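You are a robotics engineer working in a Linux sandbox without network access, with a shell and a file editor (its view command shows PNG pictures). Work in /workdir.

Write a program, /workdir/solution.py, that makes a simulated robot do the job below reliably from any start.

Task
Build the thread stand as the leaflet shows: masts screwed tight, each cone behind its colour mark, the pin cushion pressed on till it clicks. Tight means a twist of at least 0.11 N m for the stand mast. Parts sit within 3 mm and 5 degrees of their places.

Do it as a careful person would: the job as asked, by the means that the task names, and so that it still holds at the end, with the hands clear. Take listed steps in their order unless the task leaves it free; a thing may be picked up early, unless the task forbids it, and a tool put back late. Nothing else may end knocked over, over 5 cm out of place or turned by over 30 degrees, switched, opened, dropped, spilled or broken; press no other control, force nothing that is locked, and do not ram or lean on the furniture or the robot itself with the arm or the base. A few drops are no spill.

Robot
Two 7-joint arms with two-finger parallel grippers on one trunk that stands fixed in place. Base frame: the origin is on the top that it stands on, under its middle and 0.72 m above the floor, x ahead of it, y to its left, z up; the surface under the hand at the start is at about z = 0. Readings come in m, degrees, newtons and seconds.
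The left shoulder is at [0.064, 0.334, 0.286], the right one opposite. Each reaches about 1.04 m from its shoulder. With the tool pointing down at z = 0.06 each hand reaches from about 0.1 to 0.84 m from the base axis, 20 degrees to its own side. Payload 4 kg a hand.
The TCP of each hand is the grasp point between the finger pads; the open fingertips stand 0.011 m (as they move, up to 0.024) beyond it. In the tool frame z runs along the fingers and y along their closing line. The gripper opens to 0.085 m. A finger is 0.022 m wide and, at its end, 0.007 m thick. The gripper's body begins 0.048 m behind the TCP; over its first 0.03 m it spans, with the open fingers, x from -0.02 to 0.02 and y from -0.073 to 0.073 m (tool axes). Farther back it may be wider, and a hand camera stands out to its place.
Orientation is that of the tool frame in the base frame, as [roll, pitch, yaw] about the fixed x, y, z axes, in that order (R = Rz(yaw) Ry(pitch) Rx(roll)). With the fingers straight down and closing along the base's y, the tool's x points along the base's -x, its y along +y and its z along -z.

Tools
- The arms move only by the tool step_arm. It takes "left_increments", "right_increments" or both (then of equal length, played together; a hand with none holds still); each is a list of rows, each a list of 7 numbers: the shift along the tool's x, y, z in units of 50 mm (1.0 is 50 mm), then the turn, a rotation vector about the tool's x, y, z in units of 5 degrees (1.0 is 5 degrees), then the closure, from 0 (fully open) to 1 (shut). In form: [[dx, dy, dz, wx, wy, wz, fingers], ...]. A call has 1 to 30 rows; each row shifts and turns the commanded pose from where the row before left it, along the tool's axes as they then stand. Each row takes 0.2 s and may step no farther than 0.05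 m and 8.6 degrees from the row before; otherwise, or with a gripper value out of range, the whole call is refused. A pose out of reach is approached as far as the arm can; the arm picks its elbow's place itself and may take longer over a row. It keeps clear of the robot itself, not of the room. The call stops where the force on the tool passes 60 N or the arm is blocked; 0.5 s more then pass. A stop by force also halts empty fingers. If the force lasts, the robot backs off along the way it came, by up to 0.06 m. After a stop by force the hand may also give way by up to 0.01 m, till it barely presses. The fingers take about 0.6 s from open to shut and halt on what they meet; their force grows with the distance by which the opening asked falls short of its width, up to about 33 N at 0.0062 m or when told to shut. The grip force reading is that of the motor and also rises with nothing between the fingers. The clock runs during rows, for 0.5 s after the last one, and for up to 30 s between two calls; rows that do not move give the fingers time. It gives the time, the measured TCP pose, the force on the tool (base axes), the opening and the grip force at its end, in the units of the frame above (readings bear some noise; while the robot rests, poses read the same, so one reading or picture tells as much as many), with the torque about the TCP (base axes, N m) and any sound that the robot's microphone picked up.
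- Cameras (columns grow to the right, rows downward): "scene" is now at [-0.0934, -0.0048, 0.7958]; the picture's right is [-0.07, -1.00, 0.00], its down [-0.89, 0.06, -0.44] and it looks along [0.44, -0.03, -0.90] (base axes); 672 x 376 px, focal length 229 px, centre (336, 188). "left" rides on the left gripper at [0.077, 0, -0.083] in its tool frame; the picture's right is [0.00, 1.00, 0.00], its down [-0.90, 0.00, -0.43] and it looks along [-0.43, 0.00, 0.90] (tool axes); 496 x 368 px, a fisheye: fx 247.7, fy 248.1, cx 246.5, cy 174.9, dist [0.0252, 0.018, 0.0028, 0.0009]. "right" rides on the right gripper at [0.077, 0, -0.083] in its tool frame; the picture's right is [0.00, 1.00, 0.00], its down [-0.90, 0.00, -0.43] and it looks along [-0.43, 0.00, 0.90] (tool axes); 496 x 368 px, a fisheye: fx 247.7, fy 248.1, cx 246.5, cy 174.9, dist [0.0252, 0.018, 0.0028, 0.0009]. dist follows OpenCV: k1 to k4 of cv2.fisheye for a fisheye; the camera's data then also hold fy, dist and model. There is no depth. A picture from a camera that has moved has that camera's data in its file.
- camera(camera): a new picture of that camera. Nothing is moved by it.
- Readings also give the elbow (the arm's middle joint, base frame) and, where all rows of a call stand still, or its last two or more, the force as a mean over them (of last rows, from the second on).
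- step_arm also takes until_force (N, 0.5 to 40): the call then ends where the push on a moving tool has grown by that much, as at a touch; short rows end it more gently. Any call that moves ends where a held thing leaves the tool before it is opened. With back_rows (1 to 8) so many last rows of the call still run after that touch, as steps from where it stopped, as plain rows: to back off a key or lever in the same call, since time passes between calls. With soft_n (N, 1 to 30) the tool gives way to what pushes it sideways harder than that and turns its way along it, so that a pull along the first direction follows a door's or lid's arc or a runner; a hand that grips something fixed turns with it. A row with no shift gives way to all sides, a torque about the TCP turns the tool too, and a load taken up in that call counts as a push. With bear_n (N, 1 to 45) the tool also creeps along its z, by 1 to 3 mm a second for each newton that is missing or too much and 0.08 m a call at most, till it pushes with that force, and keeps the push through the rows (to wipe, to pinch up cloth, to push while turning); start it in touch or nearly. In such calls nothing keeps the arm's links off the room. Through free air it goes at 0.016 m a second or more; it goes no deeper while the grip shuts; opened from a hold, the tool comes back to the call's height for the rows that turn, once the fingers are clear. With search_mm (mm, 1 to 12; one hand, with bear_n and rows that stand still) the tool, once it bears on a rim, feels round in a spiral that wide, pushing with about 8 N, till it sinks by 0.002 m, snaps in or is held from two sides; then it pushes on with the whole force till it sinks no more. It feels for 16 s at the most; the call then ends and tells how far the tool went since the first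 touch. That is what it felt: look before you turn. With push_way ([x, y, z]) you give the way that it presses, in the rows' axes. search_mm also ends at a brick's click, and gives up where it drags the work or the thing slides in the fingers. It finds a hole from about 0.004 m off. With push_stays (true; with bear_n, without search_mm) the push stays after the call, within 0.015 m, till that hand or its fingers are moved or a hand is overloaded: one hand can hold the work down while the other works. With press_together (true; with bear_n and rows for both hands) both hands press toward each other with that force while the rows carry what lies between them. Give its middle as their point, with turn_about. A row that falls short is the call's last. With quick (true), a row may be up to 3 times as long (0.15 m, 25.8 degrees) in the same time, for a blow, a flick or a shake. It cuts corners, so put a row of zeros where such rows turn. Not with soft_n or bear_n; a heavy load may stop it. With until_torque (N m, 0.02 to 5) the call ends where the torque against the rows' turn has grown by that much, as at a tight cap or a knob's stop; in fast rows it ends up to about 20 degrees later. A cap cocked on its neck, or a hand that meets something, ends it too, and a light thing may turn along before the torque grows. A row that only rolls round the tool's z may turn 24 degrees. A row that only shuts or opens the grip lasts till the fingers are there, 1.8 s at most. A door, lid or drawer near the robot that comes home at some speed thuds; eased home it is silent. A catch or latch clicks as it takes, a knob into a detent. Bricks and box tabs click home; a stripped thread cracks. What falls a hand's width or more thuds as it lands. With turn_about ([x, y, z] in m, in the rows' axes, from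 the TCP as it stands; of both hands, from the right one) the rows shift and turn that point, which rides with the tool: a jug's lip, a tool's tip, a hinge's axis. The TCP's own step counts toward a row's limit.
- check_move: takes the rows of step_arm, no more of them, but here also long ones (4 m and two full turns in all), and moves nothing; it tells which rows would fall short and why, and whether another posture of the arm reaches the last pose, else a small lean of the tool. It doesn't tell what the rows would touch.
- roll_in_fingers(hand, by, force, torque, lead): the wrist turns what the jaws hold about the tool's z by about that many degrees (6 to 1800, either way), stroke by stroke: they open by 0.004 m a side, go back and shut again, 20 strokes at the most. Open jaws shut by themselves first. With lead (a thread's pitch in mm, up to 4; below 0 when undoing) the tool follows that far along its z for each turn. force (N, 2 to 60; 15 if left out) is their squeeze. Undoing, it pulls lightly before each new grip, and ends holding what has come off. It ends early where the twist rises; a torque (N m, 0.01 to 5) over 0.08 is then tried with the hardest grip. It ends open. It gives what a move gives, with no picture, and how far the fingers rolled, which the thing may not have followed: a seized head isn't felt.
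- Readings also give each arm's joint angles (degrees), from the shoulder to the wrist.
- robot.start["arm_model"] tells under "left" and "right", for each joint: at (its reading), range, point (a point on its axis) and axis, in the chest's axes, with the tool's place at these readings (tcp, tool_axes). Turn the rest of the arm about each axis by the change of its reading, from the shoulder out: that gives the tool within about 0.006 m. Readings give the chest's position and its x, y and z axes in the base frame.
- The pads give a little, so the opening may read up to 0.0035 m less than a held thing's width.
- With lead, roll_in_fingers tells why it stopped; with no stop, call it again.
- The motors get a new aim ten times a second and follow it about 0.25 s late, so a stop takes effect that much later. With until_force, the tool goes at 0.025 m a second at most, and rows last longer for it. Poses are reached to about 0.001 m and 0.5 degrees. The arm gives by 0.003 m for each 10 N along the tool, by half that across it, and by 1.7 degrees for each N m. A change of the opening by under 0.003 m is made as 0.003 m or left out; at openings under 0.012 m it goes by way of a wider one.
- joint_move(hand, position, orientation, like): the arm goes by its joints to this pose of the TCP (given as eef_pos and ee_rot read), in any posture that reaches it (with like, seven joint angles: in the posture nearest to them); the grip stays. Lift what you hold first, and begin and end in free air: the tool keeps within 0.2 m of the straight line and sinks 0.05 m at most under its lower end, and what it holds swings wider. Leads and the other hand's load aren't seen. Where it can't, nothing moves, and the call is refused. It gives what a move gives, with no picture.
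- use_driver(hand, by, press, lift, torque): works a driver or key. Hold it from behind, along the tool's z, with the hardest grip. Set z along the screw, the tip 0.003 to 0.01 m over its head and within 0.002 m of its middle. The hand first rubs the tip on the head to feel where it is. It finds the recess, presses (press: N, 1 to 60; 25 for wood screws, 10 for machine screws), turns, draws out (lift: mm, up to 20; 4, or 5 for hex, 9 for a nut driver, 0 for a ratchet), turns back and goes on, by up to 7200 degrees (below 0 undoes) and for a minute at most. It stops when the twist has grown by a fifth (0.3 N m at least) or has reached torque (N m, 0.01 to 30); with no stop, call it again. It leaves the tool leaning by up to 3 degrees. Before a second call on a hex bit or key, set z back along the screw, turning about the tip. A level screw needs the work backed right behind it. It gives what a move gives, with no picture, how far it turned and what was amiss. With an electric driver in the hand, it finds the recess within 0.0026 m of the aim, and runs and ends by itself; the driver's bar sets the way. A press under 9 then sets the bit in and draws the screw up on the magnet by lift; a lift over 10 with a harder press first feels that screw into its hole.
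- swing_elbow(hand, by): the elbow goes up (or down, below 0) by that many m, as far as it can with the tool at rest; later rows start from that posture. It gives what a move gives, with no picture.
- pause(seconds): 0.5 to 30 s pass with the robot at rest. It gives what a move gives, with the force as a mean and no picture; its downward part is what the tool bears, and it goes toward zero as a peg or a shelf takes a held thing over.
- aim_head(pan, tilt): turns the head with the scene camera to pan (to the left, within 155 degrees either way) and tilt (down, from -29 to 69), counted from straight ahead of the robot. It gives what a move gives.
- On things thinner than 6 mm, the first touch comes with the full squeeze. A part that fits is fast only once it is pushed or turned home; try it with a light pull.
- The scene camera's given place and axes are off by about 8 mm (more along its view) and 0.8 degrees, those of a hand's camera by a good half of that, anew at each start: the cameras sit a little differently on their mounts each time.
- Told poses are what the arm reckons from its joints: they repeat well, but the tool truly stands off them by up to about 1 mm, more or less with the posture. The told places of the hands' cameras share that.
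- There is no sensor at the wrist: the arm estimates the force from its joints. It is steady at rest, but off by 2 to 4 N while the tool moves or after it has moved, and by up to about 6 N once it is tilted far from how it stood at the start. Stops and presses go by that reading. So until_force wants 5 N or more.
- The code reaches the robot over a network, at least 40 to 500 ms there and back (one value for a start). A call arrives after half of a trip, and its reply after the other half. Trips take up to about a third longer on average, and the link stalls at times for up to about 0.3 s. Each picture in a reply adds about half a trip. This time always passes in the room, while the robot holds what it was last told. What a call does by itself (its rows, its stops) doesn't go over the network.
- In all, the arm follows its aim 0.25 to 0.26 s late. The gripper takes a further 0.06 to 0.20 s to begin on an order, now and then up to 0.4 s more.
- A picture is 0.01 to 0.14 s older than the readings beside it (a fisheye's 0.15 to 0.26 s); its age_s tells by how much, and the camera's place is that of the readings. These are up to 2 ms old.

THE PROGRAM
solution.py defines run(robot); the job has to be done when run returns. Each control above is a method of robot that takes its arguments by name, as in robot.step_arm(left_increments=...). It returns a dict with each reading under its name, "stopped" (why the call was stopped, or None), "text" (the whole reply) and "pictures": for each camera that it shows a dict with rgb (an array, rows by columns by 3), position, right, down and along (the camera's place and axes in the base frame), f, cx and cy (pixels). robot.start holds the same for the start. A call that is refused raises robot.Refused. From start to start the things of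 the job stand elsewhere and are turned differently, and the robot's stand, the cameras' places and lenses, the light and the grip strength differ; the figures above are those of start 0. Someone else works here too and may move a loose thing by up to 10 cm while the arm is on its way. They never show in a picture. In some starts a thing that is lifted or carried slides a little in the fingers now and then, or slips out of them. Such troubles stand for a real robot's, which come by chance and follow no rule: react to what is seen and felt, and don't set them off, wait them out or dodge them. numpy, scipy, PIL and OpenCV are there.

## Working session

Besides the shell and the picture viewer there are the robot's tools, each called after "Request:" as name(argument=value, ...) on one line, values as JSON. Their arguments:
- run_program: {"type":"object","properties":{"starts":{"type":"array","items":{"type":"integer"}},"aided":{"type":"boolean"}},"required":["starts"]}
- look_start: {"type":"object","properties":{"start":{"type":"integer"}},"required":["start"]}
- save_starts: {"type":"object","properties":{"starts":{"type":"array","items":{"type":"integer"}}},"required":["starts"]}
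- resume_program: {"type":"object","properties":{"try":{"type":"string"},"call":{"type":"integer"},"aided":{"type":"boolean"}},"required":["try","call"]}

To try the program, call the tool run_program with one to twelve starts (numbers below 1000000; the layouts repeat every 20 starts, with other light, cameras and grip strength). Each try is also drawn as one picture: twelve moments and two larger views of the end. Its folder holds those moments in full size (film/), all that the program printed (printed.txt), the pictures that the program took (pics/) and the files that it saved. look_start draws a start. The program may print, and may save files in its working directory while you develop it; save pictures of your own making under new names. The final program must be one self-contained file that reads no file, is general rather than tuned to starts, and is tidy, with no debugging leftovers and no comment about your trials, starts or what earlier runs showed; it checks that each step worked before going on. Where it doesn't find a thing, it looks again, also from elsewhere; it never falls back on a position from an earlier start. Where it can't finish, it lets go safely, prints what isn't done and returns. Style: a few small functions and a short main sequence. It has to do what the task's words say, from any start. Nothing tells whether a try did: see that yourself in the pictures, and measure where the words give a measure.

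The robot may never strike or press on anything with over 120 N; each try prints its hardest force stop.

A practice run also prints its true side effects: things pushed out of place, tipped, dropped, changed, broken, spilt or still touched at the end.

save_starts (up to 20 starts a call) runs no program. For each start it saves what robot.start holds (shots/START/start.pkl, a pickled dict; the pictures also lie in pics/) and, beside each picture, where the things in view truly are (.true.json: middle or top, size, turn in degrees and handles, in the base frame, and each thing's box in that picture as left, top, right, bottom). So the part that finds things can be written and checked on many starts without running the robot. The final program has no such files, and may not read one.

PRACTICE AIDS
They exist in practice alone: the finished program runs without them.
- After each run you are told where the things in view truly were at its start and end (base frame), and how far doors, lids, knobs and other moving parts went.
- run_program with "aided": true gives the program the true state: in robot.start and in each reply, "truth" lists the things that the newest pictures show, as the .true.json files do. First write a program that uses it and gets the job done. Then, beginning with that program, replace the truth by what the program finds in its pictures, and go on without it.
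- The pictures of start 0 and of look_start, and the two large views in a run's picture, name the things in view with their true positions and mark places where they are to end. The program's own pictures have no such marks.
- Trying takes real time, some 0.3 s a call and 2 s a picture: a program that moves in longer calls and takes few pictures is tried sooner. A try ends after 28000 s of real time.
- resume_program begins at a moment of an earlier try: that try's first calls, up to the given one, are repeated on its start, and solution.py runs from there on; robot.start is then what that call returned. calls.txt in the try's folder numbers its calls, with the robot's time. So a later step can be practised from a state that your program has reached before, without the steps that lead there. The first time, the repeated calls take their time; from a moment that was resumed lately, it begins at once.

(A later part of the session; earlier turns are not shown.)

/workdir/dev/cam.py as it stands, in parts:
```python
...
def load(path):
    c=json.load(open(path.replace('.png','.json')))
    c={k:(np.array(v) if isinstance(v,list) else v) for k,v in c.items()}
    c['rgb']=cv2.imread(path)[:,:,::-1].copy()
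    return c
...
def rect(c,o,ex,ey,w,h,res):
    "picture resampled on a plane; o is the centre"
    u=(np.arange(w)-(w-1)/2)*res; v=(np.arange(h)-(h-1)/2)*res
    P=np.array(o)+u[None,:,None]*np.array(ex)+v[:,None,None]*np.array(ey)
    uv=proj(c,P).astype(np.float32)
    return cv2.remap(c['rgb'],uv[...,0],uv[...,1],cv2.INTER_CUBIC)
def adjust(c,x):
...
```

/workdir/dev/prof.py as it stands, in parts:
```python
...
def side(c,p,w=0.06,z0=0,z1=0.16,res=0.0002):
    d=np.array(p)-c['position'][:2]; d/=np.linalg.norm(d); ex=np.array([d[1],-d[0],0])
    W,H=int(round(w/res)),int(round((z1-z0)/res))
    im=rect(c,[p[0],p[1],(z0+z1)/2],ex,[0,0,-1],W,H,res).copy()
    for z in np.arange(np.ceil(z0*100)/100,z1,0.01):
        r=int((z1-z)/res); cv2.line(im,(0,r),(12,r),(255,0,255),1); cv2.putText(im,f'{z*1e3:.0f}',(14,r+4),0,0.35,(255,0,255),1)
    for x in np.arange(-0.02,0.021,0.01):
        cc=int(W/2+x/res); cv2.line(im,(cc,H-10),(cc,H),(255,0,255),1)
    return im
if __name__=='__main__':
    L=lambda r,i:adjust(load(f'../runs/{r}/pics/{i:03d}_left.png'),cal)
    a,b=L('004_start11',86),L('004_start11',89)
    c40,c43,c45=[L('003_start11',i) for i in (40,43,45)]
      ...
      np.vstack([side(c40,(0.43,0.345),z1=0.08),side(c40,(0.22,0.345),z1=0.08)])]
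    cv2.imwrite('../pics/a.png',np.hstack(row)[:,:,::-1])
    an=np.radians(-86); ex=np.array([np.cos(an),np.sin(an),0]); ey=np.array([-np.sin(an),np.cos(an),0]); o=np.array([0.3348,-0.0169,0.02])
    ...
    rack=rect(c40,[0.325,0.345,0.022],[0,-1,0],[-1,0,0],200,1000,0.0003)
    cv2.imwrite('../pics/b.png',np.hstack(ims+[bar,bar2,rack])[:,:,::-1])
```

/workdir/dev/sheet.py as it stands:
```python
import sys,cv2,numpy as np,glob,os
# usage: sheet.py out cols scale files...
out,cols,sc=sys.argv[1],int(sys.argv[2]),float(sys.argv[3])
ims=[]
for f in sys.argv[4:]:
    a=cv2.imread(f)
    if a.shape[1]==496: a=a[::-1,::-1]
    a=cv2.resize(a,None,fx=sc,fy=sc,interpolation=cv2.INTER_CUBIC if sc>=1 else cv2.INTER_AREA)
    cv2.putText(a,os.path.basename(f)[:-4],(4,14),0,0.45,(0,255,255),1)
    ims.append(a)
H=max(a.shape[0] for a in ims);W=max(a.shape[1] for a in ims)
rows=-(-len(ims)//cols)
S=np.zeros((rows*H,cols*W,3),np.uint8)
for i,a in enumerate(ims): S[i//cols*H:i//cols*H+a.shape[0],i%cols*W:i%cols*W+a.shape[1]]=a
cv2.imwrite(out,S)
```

View /workdir/pics/a.png

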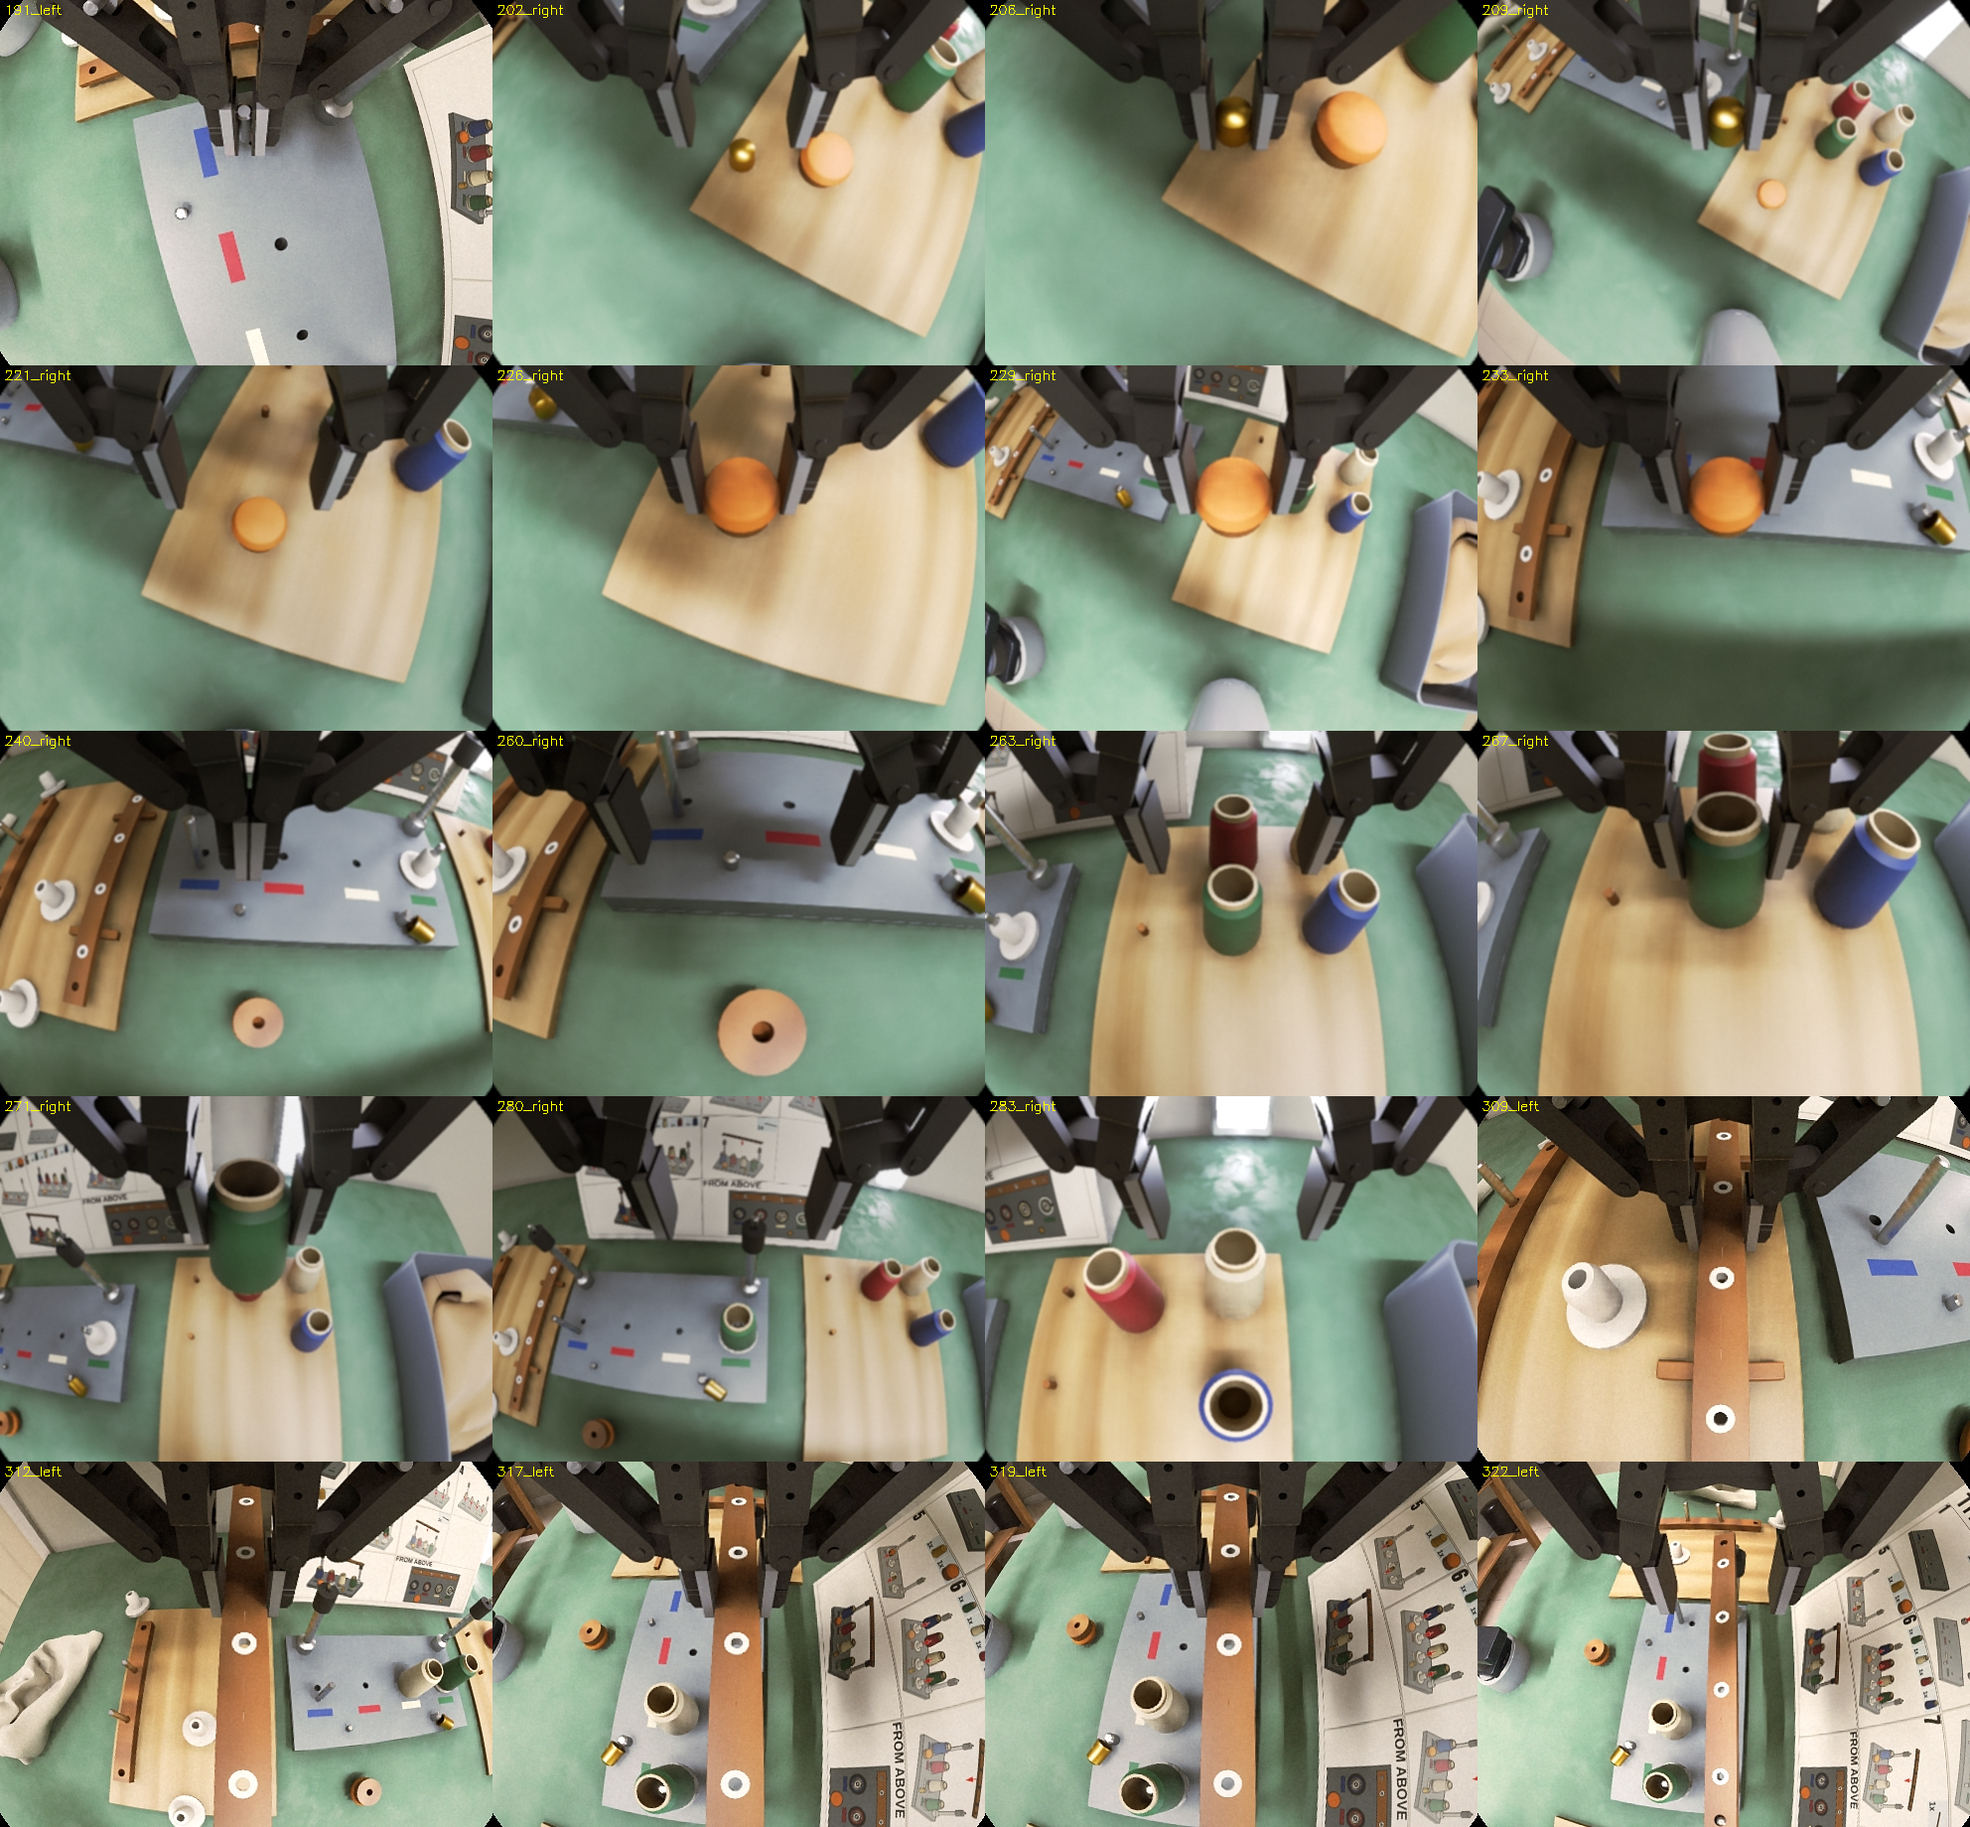

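```bash
cd /workdir; R=runs/008_start11; ls $R/film; python3 dev/sheet.py pics/a.png 3 0.9 $(ls $R/film/*.png | head -12)
```

```text
00_137s.png
01_153s.png
02_235s.png
03_265s.png
04_305s.png
05_343s.png
06_383s.png
07_430s.png
08_479s.png
09_505s.png
10_561s.png
11_596s.png
```

View /workdir/pics/a.png

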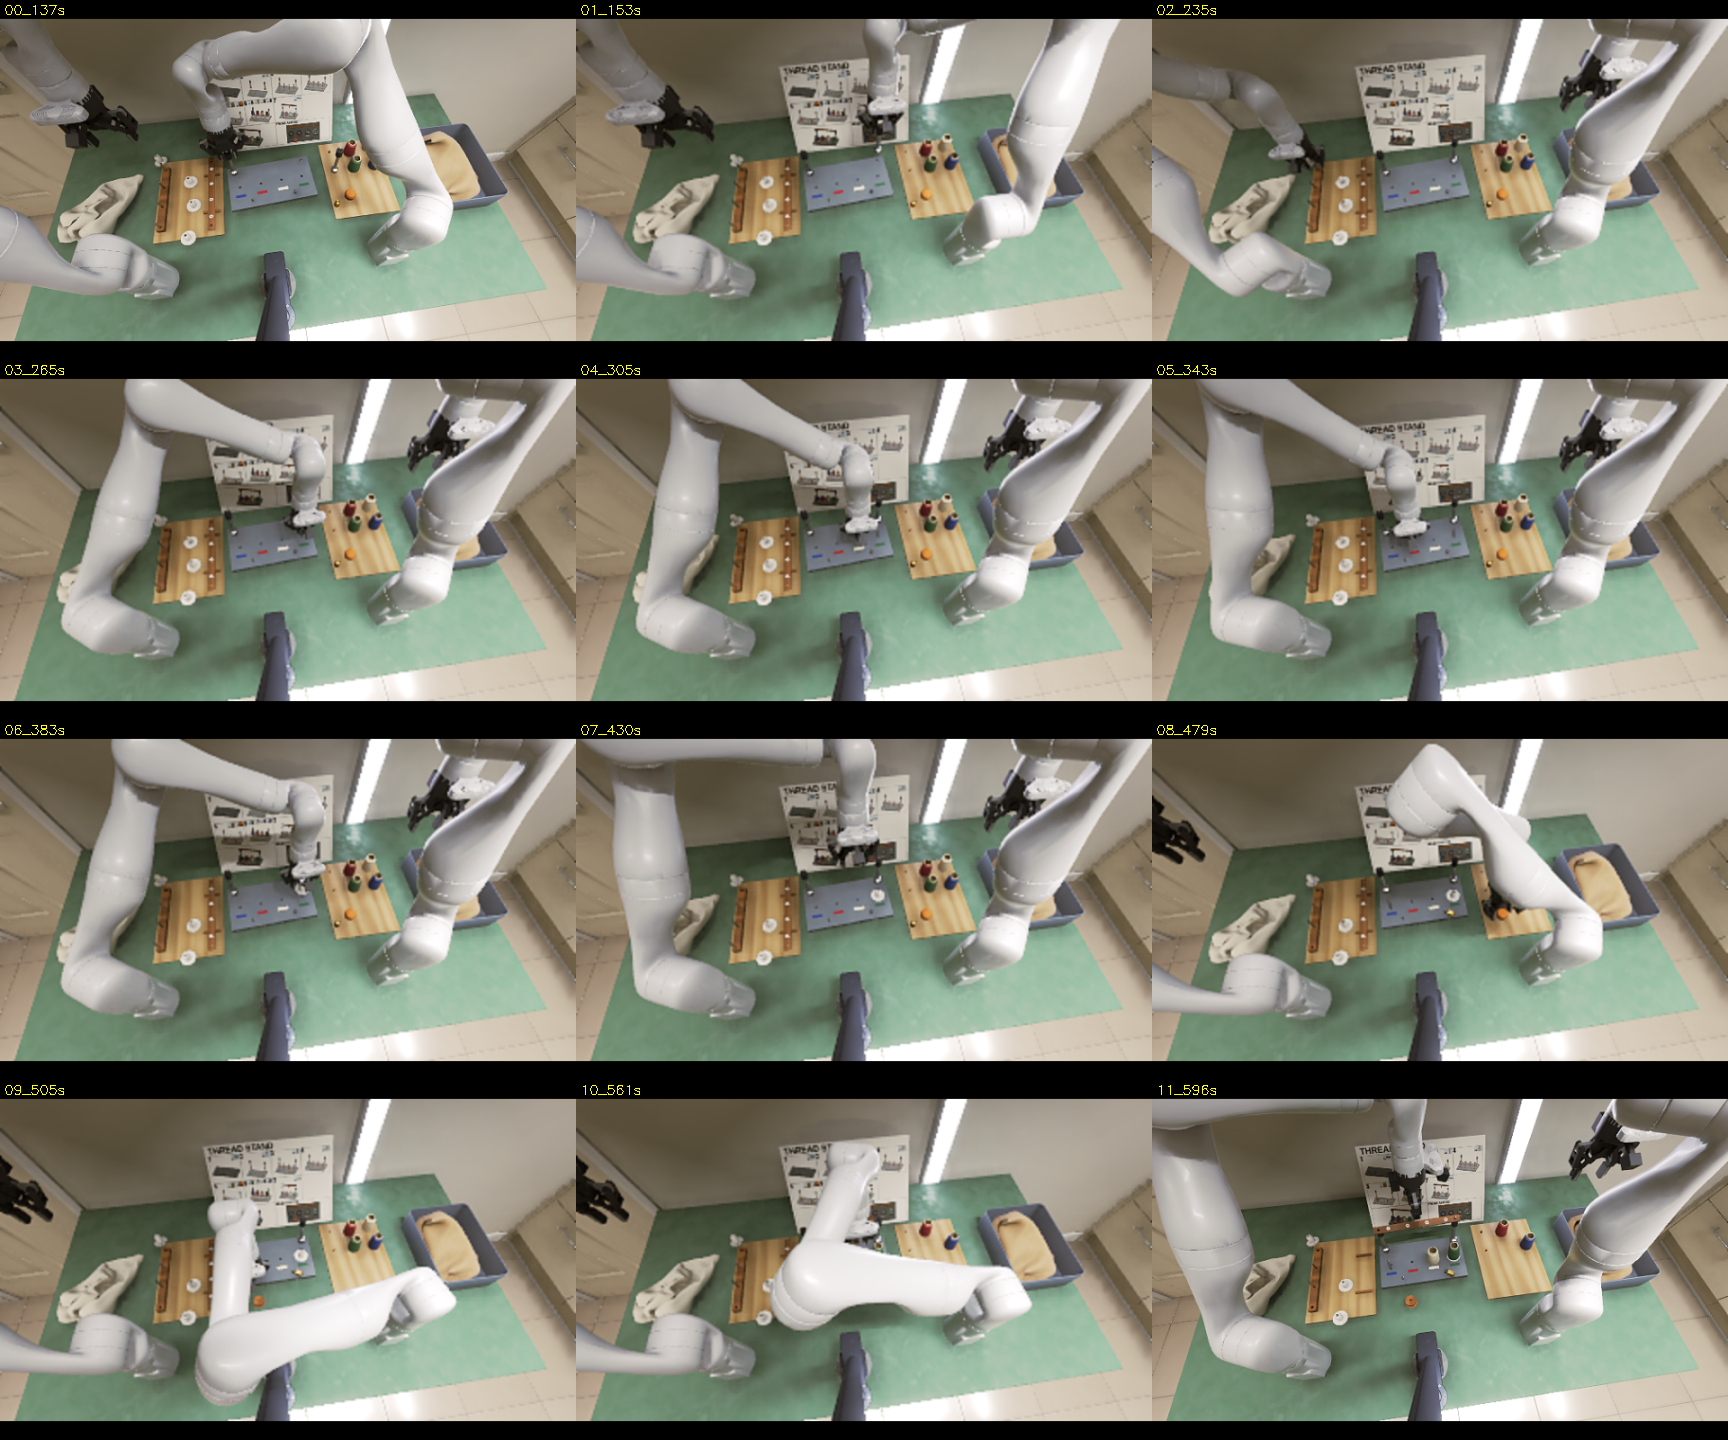

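```bash
cd /workdir/dev; cat > hand.py <<'E'
from prof import *
L=lambda r,i:adjust(load(f'../runs/{r}/pics/{i:03d}_left.png'),cal)
def grid(c,o,w=500,h=760,res=0.0005):
    im=rect(c,np.array(o)+[0,0,0.15],[1,0,0],[0,0,-1],w,h,res).astype(float)
    im=(255*(im/255)**0.55).astype(np.uint8).copy()
    for z in np.arange(-0.02,0.33,0.02):
        r=int(h/2-(z-0.15)/res); cv2.line(im,(0,r),(w,r),(0,200,255),1) if 0 else [cv2.circle(im,(int(w/2+x/res),r),1,(255,0,255),-1) for x in np.arange(-0.12,0.121,0.02)]; cv2.putText(im,f'{z*1e3:.0f}',(2,r+4),0,0.4,(255,0,0),1)
    return im
a=[grid(L('004_start11',94),[0.2996,-0.2201,0.2201]),grid(L('004_start11',101),[0.3003,-0.2197,0.22]),grid(L('004_start11',103),[0.3003,-0.2197,0.22])]
cv2.imwrite('../pics/a.png',np.hstack(a)[:,:,::-1])
ims=[]
for s in (0,14):
    S=load(f'../shots/{s}/pics/000_scene.png')
    im=rect(S,[0.3,0,0],[0,-1,0],[-1,0,0],1000,600,0.002).copy()
    for x in np.arange(-0.2,0.9,0.1):
        for y in np.arange(-0.9,0.91,0.1):
            cv2.circle(im,(int(500-y/0.002),int(300-(x-0.3)/0.002)),3 if abs(x)<.01 or abs(y)<.01 else 1,(255,0,255),-1)
    ims.append(im)
cv2.imwrite('../pics/b.png',np.hstack(ims)[:,:,::-1])
E
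python3 hand.py
```

```text
(no output)
```

View /workdir/pics/a.png

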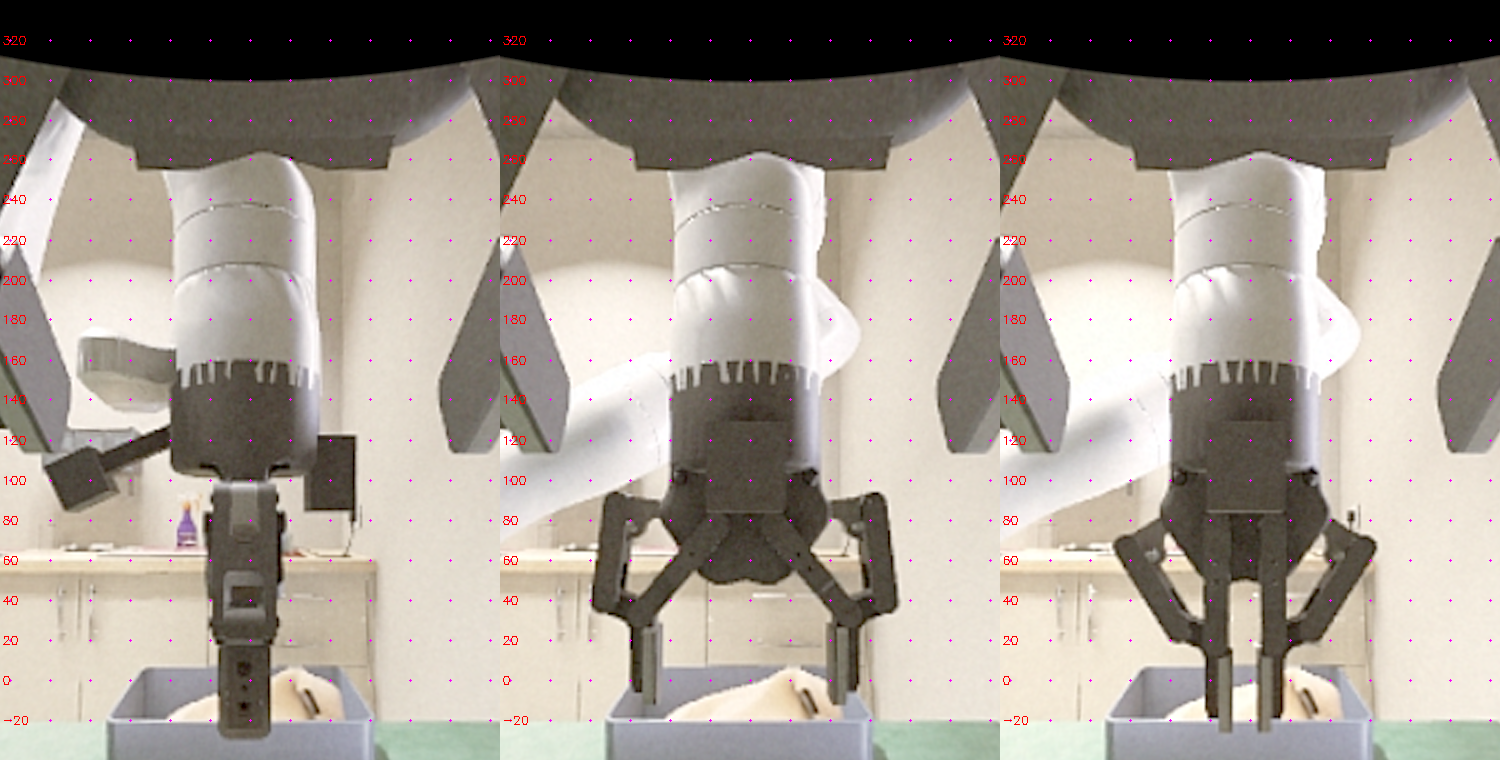

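View /workdir/pics/b.png

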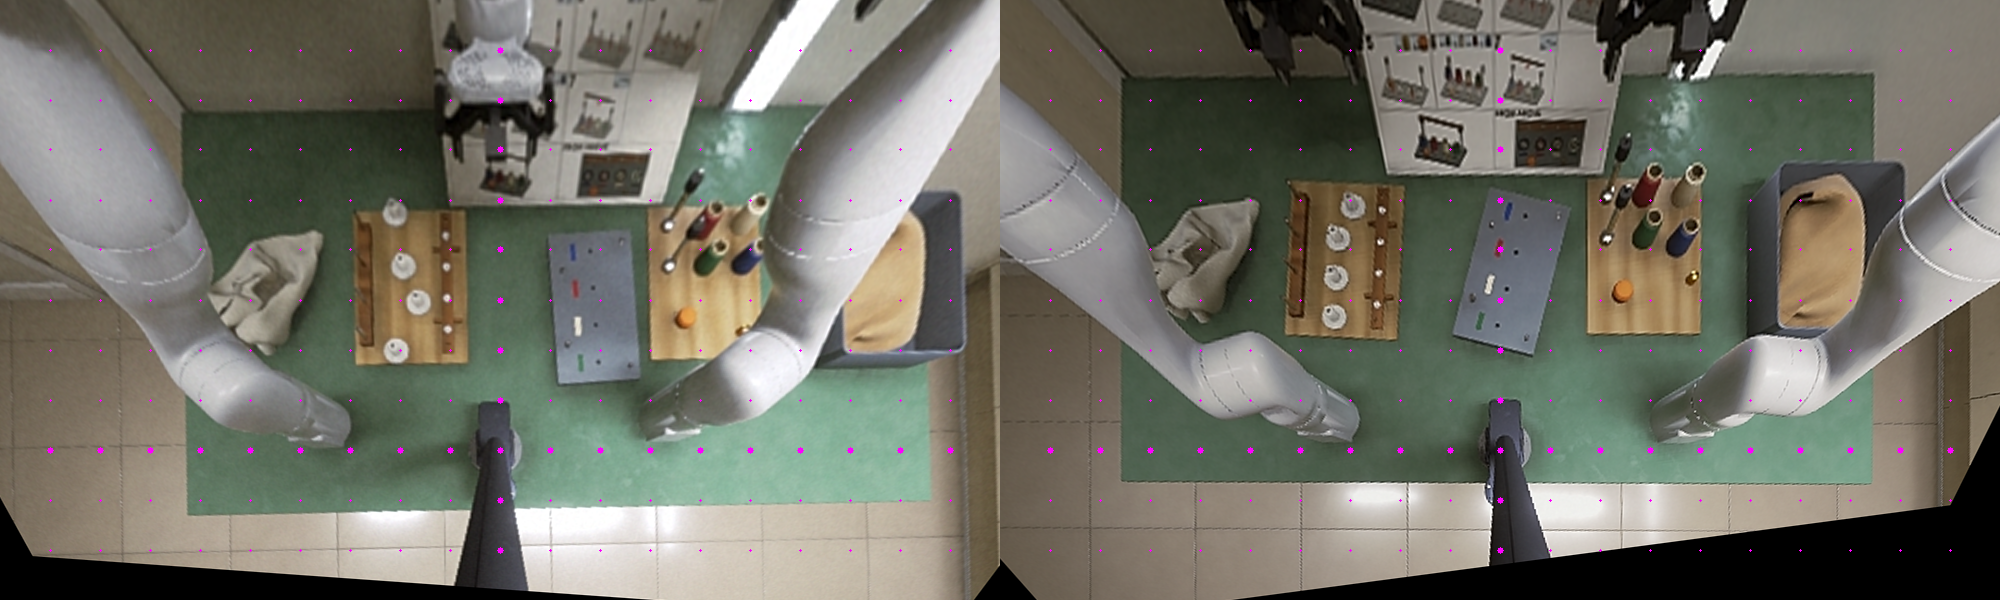

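```bash
cd /workdir; ls; ls dev runs; cat dev/cam.py; cat dev/lib0.py; cat tab.py
```

```text
dev
pics
runs
shots
solution.py
start0
tab.py
dev:
ba.py
cal11_left_60.npy
cal11_left_61.npy
cal11_left_90.npy
cal11_left_91.npy
cam.py
hand.py
lib0.py
prof.py
sheet.py

runs:
002_start1
003_start11
004_start11
005_start11
006_start11
007_start11
008_start11
import numpy as np, json, cv2
def load(path):
    c=json.load(open(path.replace('.png','.json')))
    c={k:(np.array(v) if isinstance(v,list) else v) for k,v in c.items()}
    c['rgb']=cv2.imread(path)[:,:,::-1].copy()
    return c
def ray(c,uv):
    uv=np.asarray(uv,float)
    x=(uv[...,0]-c['cx'])/c['f']; y=(uv[...,1]-c['cy'])/c.get('fy',c['f'])
    if 'dist' in c:
        td=np.hypot(x,y); t=td.copy(); k=c['dist']
        for _ in range(10):
            t2=t*t; t=td/(1+t2*(k[0]+t2*(k[1]+t2*(k[2]+t2*k[3]))))
        s=np.sin(t)/np.maximum(td,1e-9); v=np.stack([x*s,y*s,np.cos(t)],-1)
    else:
        v=np.stack([x,y,np.ones_like(x)],-1); v/=np.linalg.norm(v,axis=-1,keepdims=True)
    return v@np.array([c['right'],c['down'],c['along']])
def proj(c,P):
    v=(np.asarray(P,float)-c['position'])@np.array([c['right'],c['down'],c['along']]).T
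    if 'dist' in c:
        r=np.hypot(v[...,0],v[...,1]); t=np.arctan2(r,v[...,2]); k=c['dist']; t2=t*t
        s=t*(1+t2*(k[0]+t2*(k[1]+t2*(k[2]+t2*k[3]))))/np.maximum(r,1e-12)
    else: s=1/v[...,2]
    return np.stack([c['cx']+c['f']*v[...,0]*s,c['cy']+c.get('fy',c['f'])*v[...,1]*s],-1)
def onz(c,uv,z):
    d=ray(c,uv); return c['position']+d*((z-c['position'][2])/d[...,2])[...,None]
def tri(obs):
    A=np.zeros((3,3));b=np.zeros(3)
    for c,uv in obs:
        d=ray(c,uv); M=np.eye(3)-np.outer(d,d); A+=M; b+=M@c['position']
    return np.linalg.solve(A,b)
from scipy.spatial.transform import Rotation as Rot
def rect(c,o,ex,ey,w,h,res):
    "picture resampled on a plane; o is the centre"
    u=(np.arange(w)-(w-1)/2)*res; v=(np.arange(h)-(h-1)/2)*res
    P=np.array(o)+u[None,:,None]*np.array(ex)+v[:,None,None]*np.array(ey)
    uv=proj(c,P).astype(np.float32)
    return cv2.remap(c['rgb'],uv[...,0],uv[...,1],cv2.INTER_CUBIC)
def adjust(c,x):
    c=dict(c); A=np.array([c['right'],c['down'],c['along']]).T
    U,_,V=np.linalg.svd(A);A=U@V
    c['position']=c['position']+A@x[:3]
    A=A@Rot.from_rotvec(x[3:6]).as_matrix()
    c['right'],c['down'],c['along']=A.T
    if len(x)>6:
        c['f']=c['f']*(1+x[6]);c['fy']=c['fy']*(1+x[6]);c['cx']=c['cx']+x[7];c['cy']=c['cy']+x[8]
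    return c
import numpy as np, cv2, json, time
from scipy.spatial.transform import Rotation as Rot
class Bot:
    def __init__(s,robot):
        s.r=robot; s.last=robot.start; s.grip={'left':0.,'right':0.}
    def pose(s,h):
        return np.array(s.last[h+'_eef_pos']),Rot.from_euler('xyz',s.last[h+'_ee_rot'],degrees=True).as_matrix()
    def rows(s,h,p,R,step=0.04,turn=8.0,g=None):
        p0,R0=s.pose(h)
        if R is None: R=R0
        if g is not None: s.grip[h]=g
        rv=Rot.from_matrix(R0.T@R).as_rotvec()
        n=int(max(1,np.ceil(np.linalg.norm(p-p0)/step),np.ceil(np.degrees(np.linalg.norm(rv))/turn)))
        out=[];Rc=R0
        for i in range(n):
            out.append([*(Rc.T@(p-p0)/n/0.05),*(np.degrees(rv)/n/5),s.grip[h]])
            Rc=Rc@Rot.from_rotvec(rv/n).as_matrix()
        return [[float(x) for x in r] for r in out]
    def move(s,h,p,R=None,step=0.04,g=None,**kw):
        rows=s.rows(h,np.array(p,float),R,step,g=g)
        while rows:
            t=time.time()
            s.last=s.r.step_arm(**{h+'_increments':rows[:30]},**kw); rows=rows[30:]
            print('move',h,np.round(p,4),'->',s.last[h+'_eef_pos'],s.last[h+'_ee_rot'],s.last[h+'_ft_force'],s.last['stopped'],list(s.last.get('pictures',{})),round(time.time()-t,2))
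            if s.last['stopped']: break
        return s.last
    def look(s,c):
        t=time.time()
        r=s.r.camera(camera=c)
        print('cam',c,round(time.time()-t,2))
        return r['pictures'][c]
def down(yaw=0,pitch=0):
    return Rot.from_euler('z',yaw,degrees=True).as_matrix()@Rot.from_euler('y',-pitch,degrees=True).as_matrix()@np.diag([-1.,1,-1])
def campose(cpos,R):
    return np.array(cpos)-R@np.array([0.077,0,-0.083])
def brief(r,h):
    keys=('clock','left_','right_','chest','head pan')
    extra=[l for l in r['text'].split('\n') if not l.startswith(keys+('stopped','left joints','right joints'))]
    print('  ',r.get('clock'),r.get(h+'_eef_pos'),r.get(h+'_ee_rot'),'F',r.get(h+'_ft_force'),'T',r.get(h+'_ft_torque'),'o',r.get(h+'_opening'),r.get(h+'_gripper_force'),'|',r['stopped'],'|',extra)
class Bot2(Bot):
    def call(s,name,h,**k):
        t=time.time(); s.last=getattr(s.r,name)(**k); print(name,{a:b for a,b in k.items() if 'incr' not in a},round(time.time()-t,1),end=''); brief(s.last,h); return s.last
    def move(s,h,p,R=None,step=0.04,g=None,**kw):
        rows=s.rows(h,np.array(p,float),R,step,g=g)
        while rows:
            s.call('step_arm',h,**{h+'_increments':rows[:30]},**kw); rows=rows[30:]
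            if s.last['stopped']: break
    def exact(s,h,p,R):
        s.move(h,p,R)
        for i in range(3):
            if np.linalg.norm(s.pose(h)[0]-p)<0.0005: break
            s.move(h,p,R)
    def still(s,h,n=1,**k): return s.call('step_arm',h,**{h+'_increments':[[0,0,0,0,0,0,s.grip[h]]]*n},**k)
    def jaws(s,h,w):
        s.grip[h]=float(np.clip(1-w/0.085,0,1)); s.still(h,1)
    def truth(s,c,names):
        r=s.r.camera(camera=c)
        for t in r.get('truth',[]):
            if t['name'] in names and (t['name'] in('thread stand base','thread guide bar') or np.linalg.norm((np.array(t['centre'])-s.pose(c)[0])[:2])<0.03): print('     T',t['name'],t['centre'],t['yaw'],t['tilt'],t['foot_top_z'])
an=np.radians(-86.03); EX=np.array([np.cos(an),np.sin(an),0]); EY=np.array([-np.sin(an),np.cos(an),0]); O=np.array([0.3348,-0.0169,0.])
def B(x,y,z): return O+x*EX+y*EY+[0,0,z]
def carry(b,h,src,zg,w,dst,zstart,zend,N,Rp=None,Rd=None,zc=0.2,search=True,bear=8):
    Rp=down(0) if Rp is None else Rp; Rd=down(4) if Rd is None else Rd
    b.move(h,[*src,zc],Rp,g=1-w/0.085)
    b.move(h,[*src,zg+0.05],Rp); b.look(h)
    b.move(h,[*src,zg],Rp); b.move(h,[*src,zg],Rp)
    b.jaws(h,0); b.truth(h,N)
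    b.move(h,[*src,zg+0.03],Rp,step=0.01); b.move(h,[*src,zc],Rp); b.truth(h,N)
    b.move(h,B(*dst,zc),Rd)
    b.move(h,B(*dst,zstart),Rd); b.move(h,B(*dst,zstart),Rd); b.truth(h,N)
    b.move(h,B(*dst,zend),Rd,step=0.002,until_force=6); b.truth(h,N)
    if search: b.still(h,5,bear_n=bear,search_mm=4); b.truth(h,N)
    b.jaws(h,w)
    b.move(h,B(*dst,zc),Rd);b.truth(h,N)
import json,glob,pickle
for s in range(20):
    T={}
    for c in ['scene','left','right']:
        for t in json.load(open(f'shots/{s}/pics/000_{c}.true.json'))['things']:
            T[(t['name'],tuple(t['centre']))]=t
    d=pickle.load(open(f'shots/{s}/start.pkl','rb'))
    print('==',s,d['left_eef_pos'],d['right_eef_pos'],d['head pan, tilt'],d['chest position'])
    names=sorted(set(k[0] for k in T))
    for n in names:
        print('  ',n,[ (*t['centre'],t['yaw'],t['tilt']) if n in('thread stand base','thread guide bar') or t['tilt'] else tuple(t['centre']) for k,t in T.items() if k[0]==n], set(tuple(t['size']) for k,t in T.items() if k[0]==n))
```

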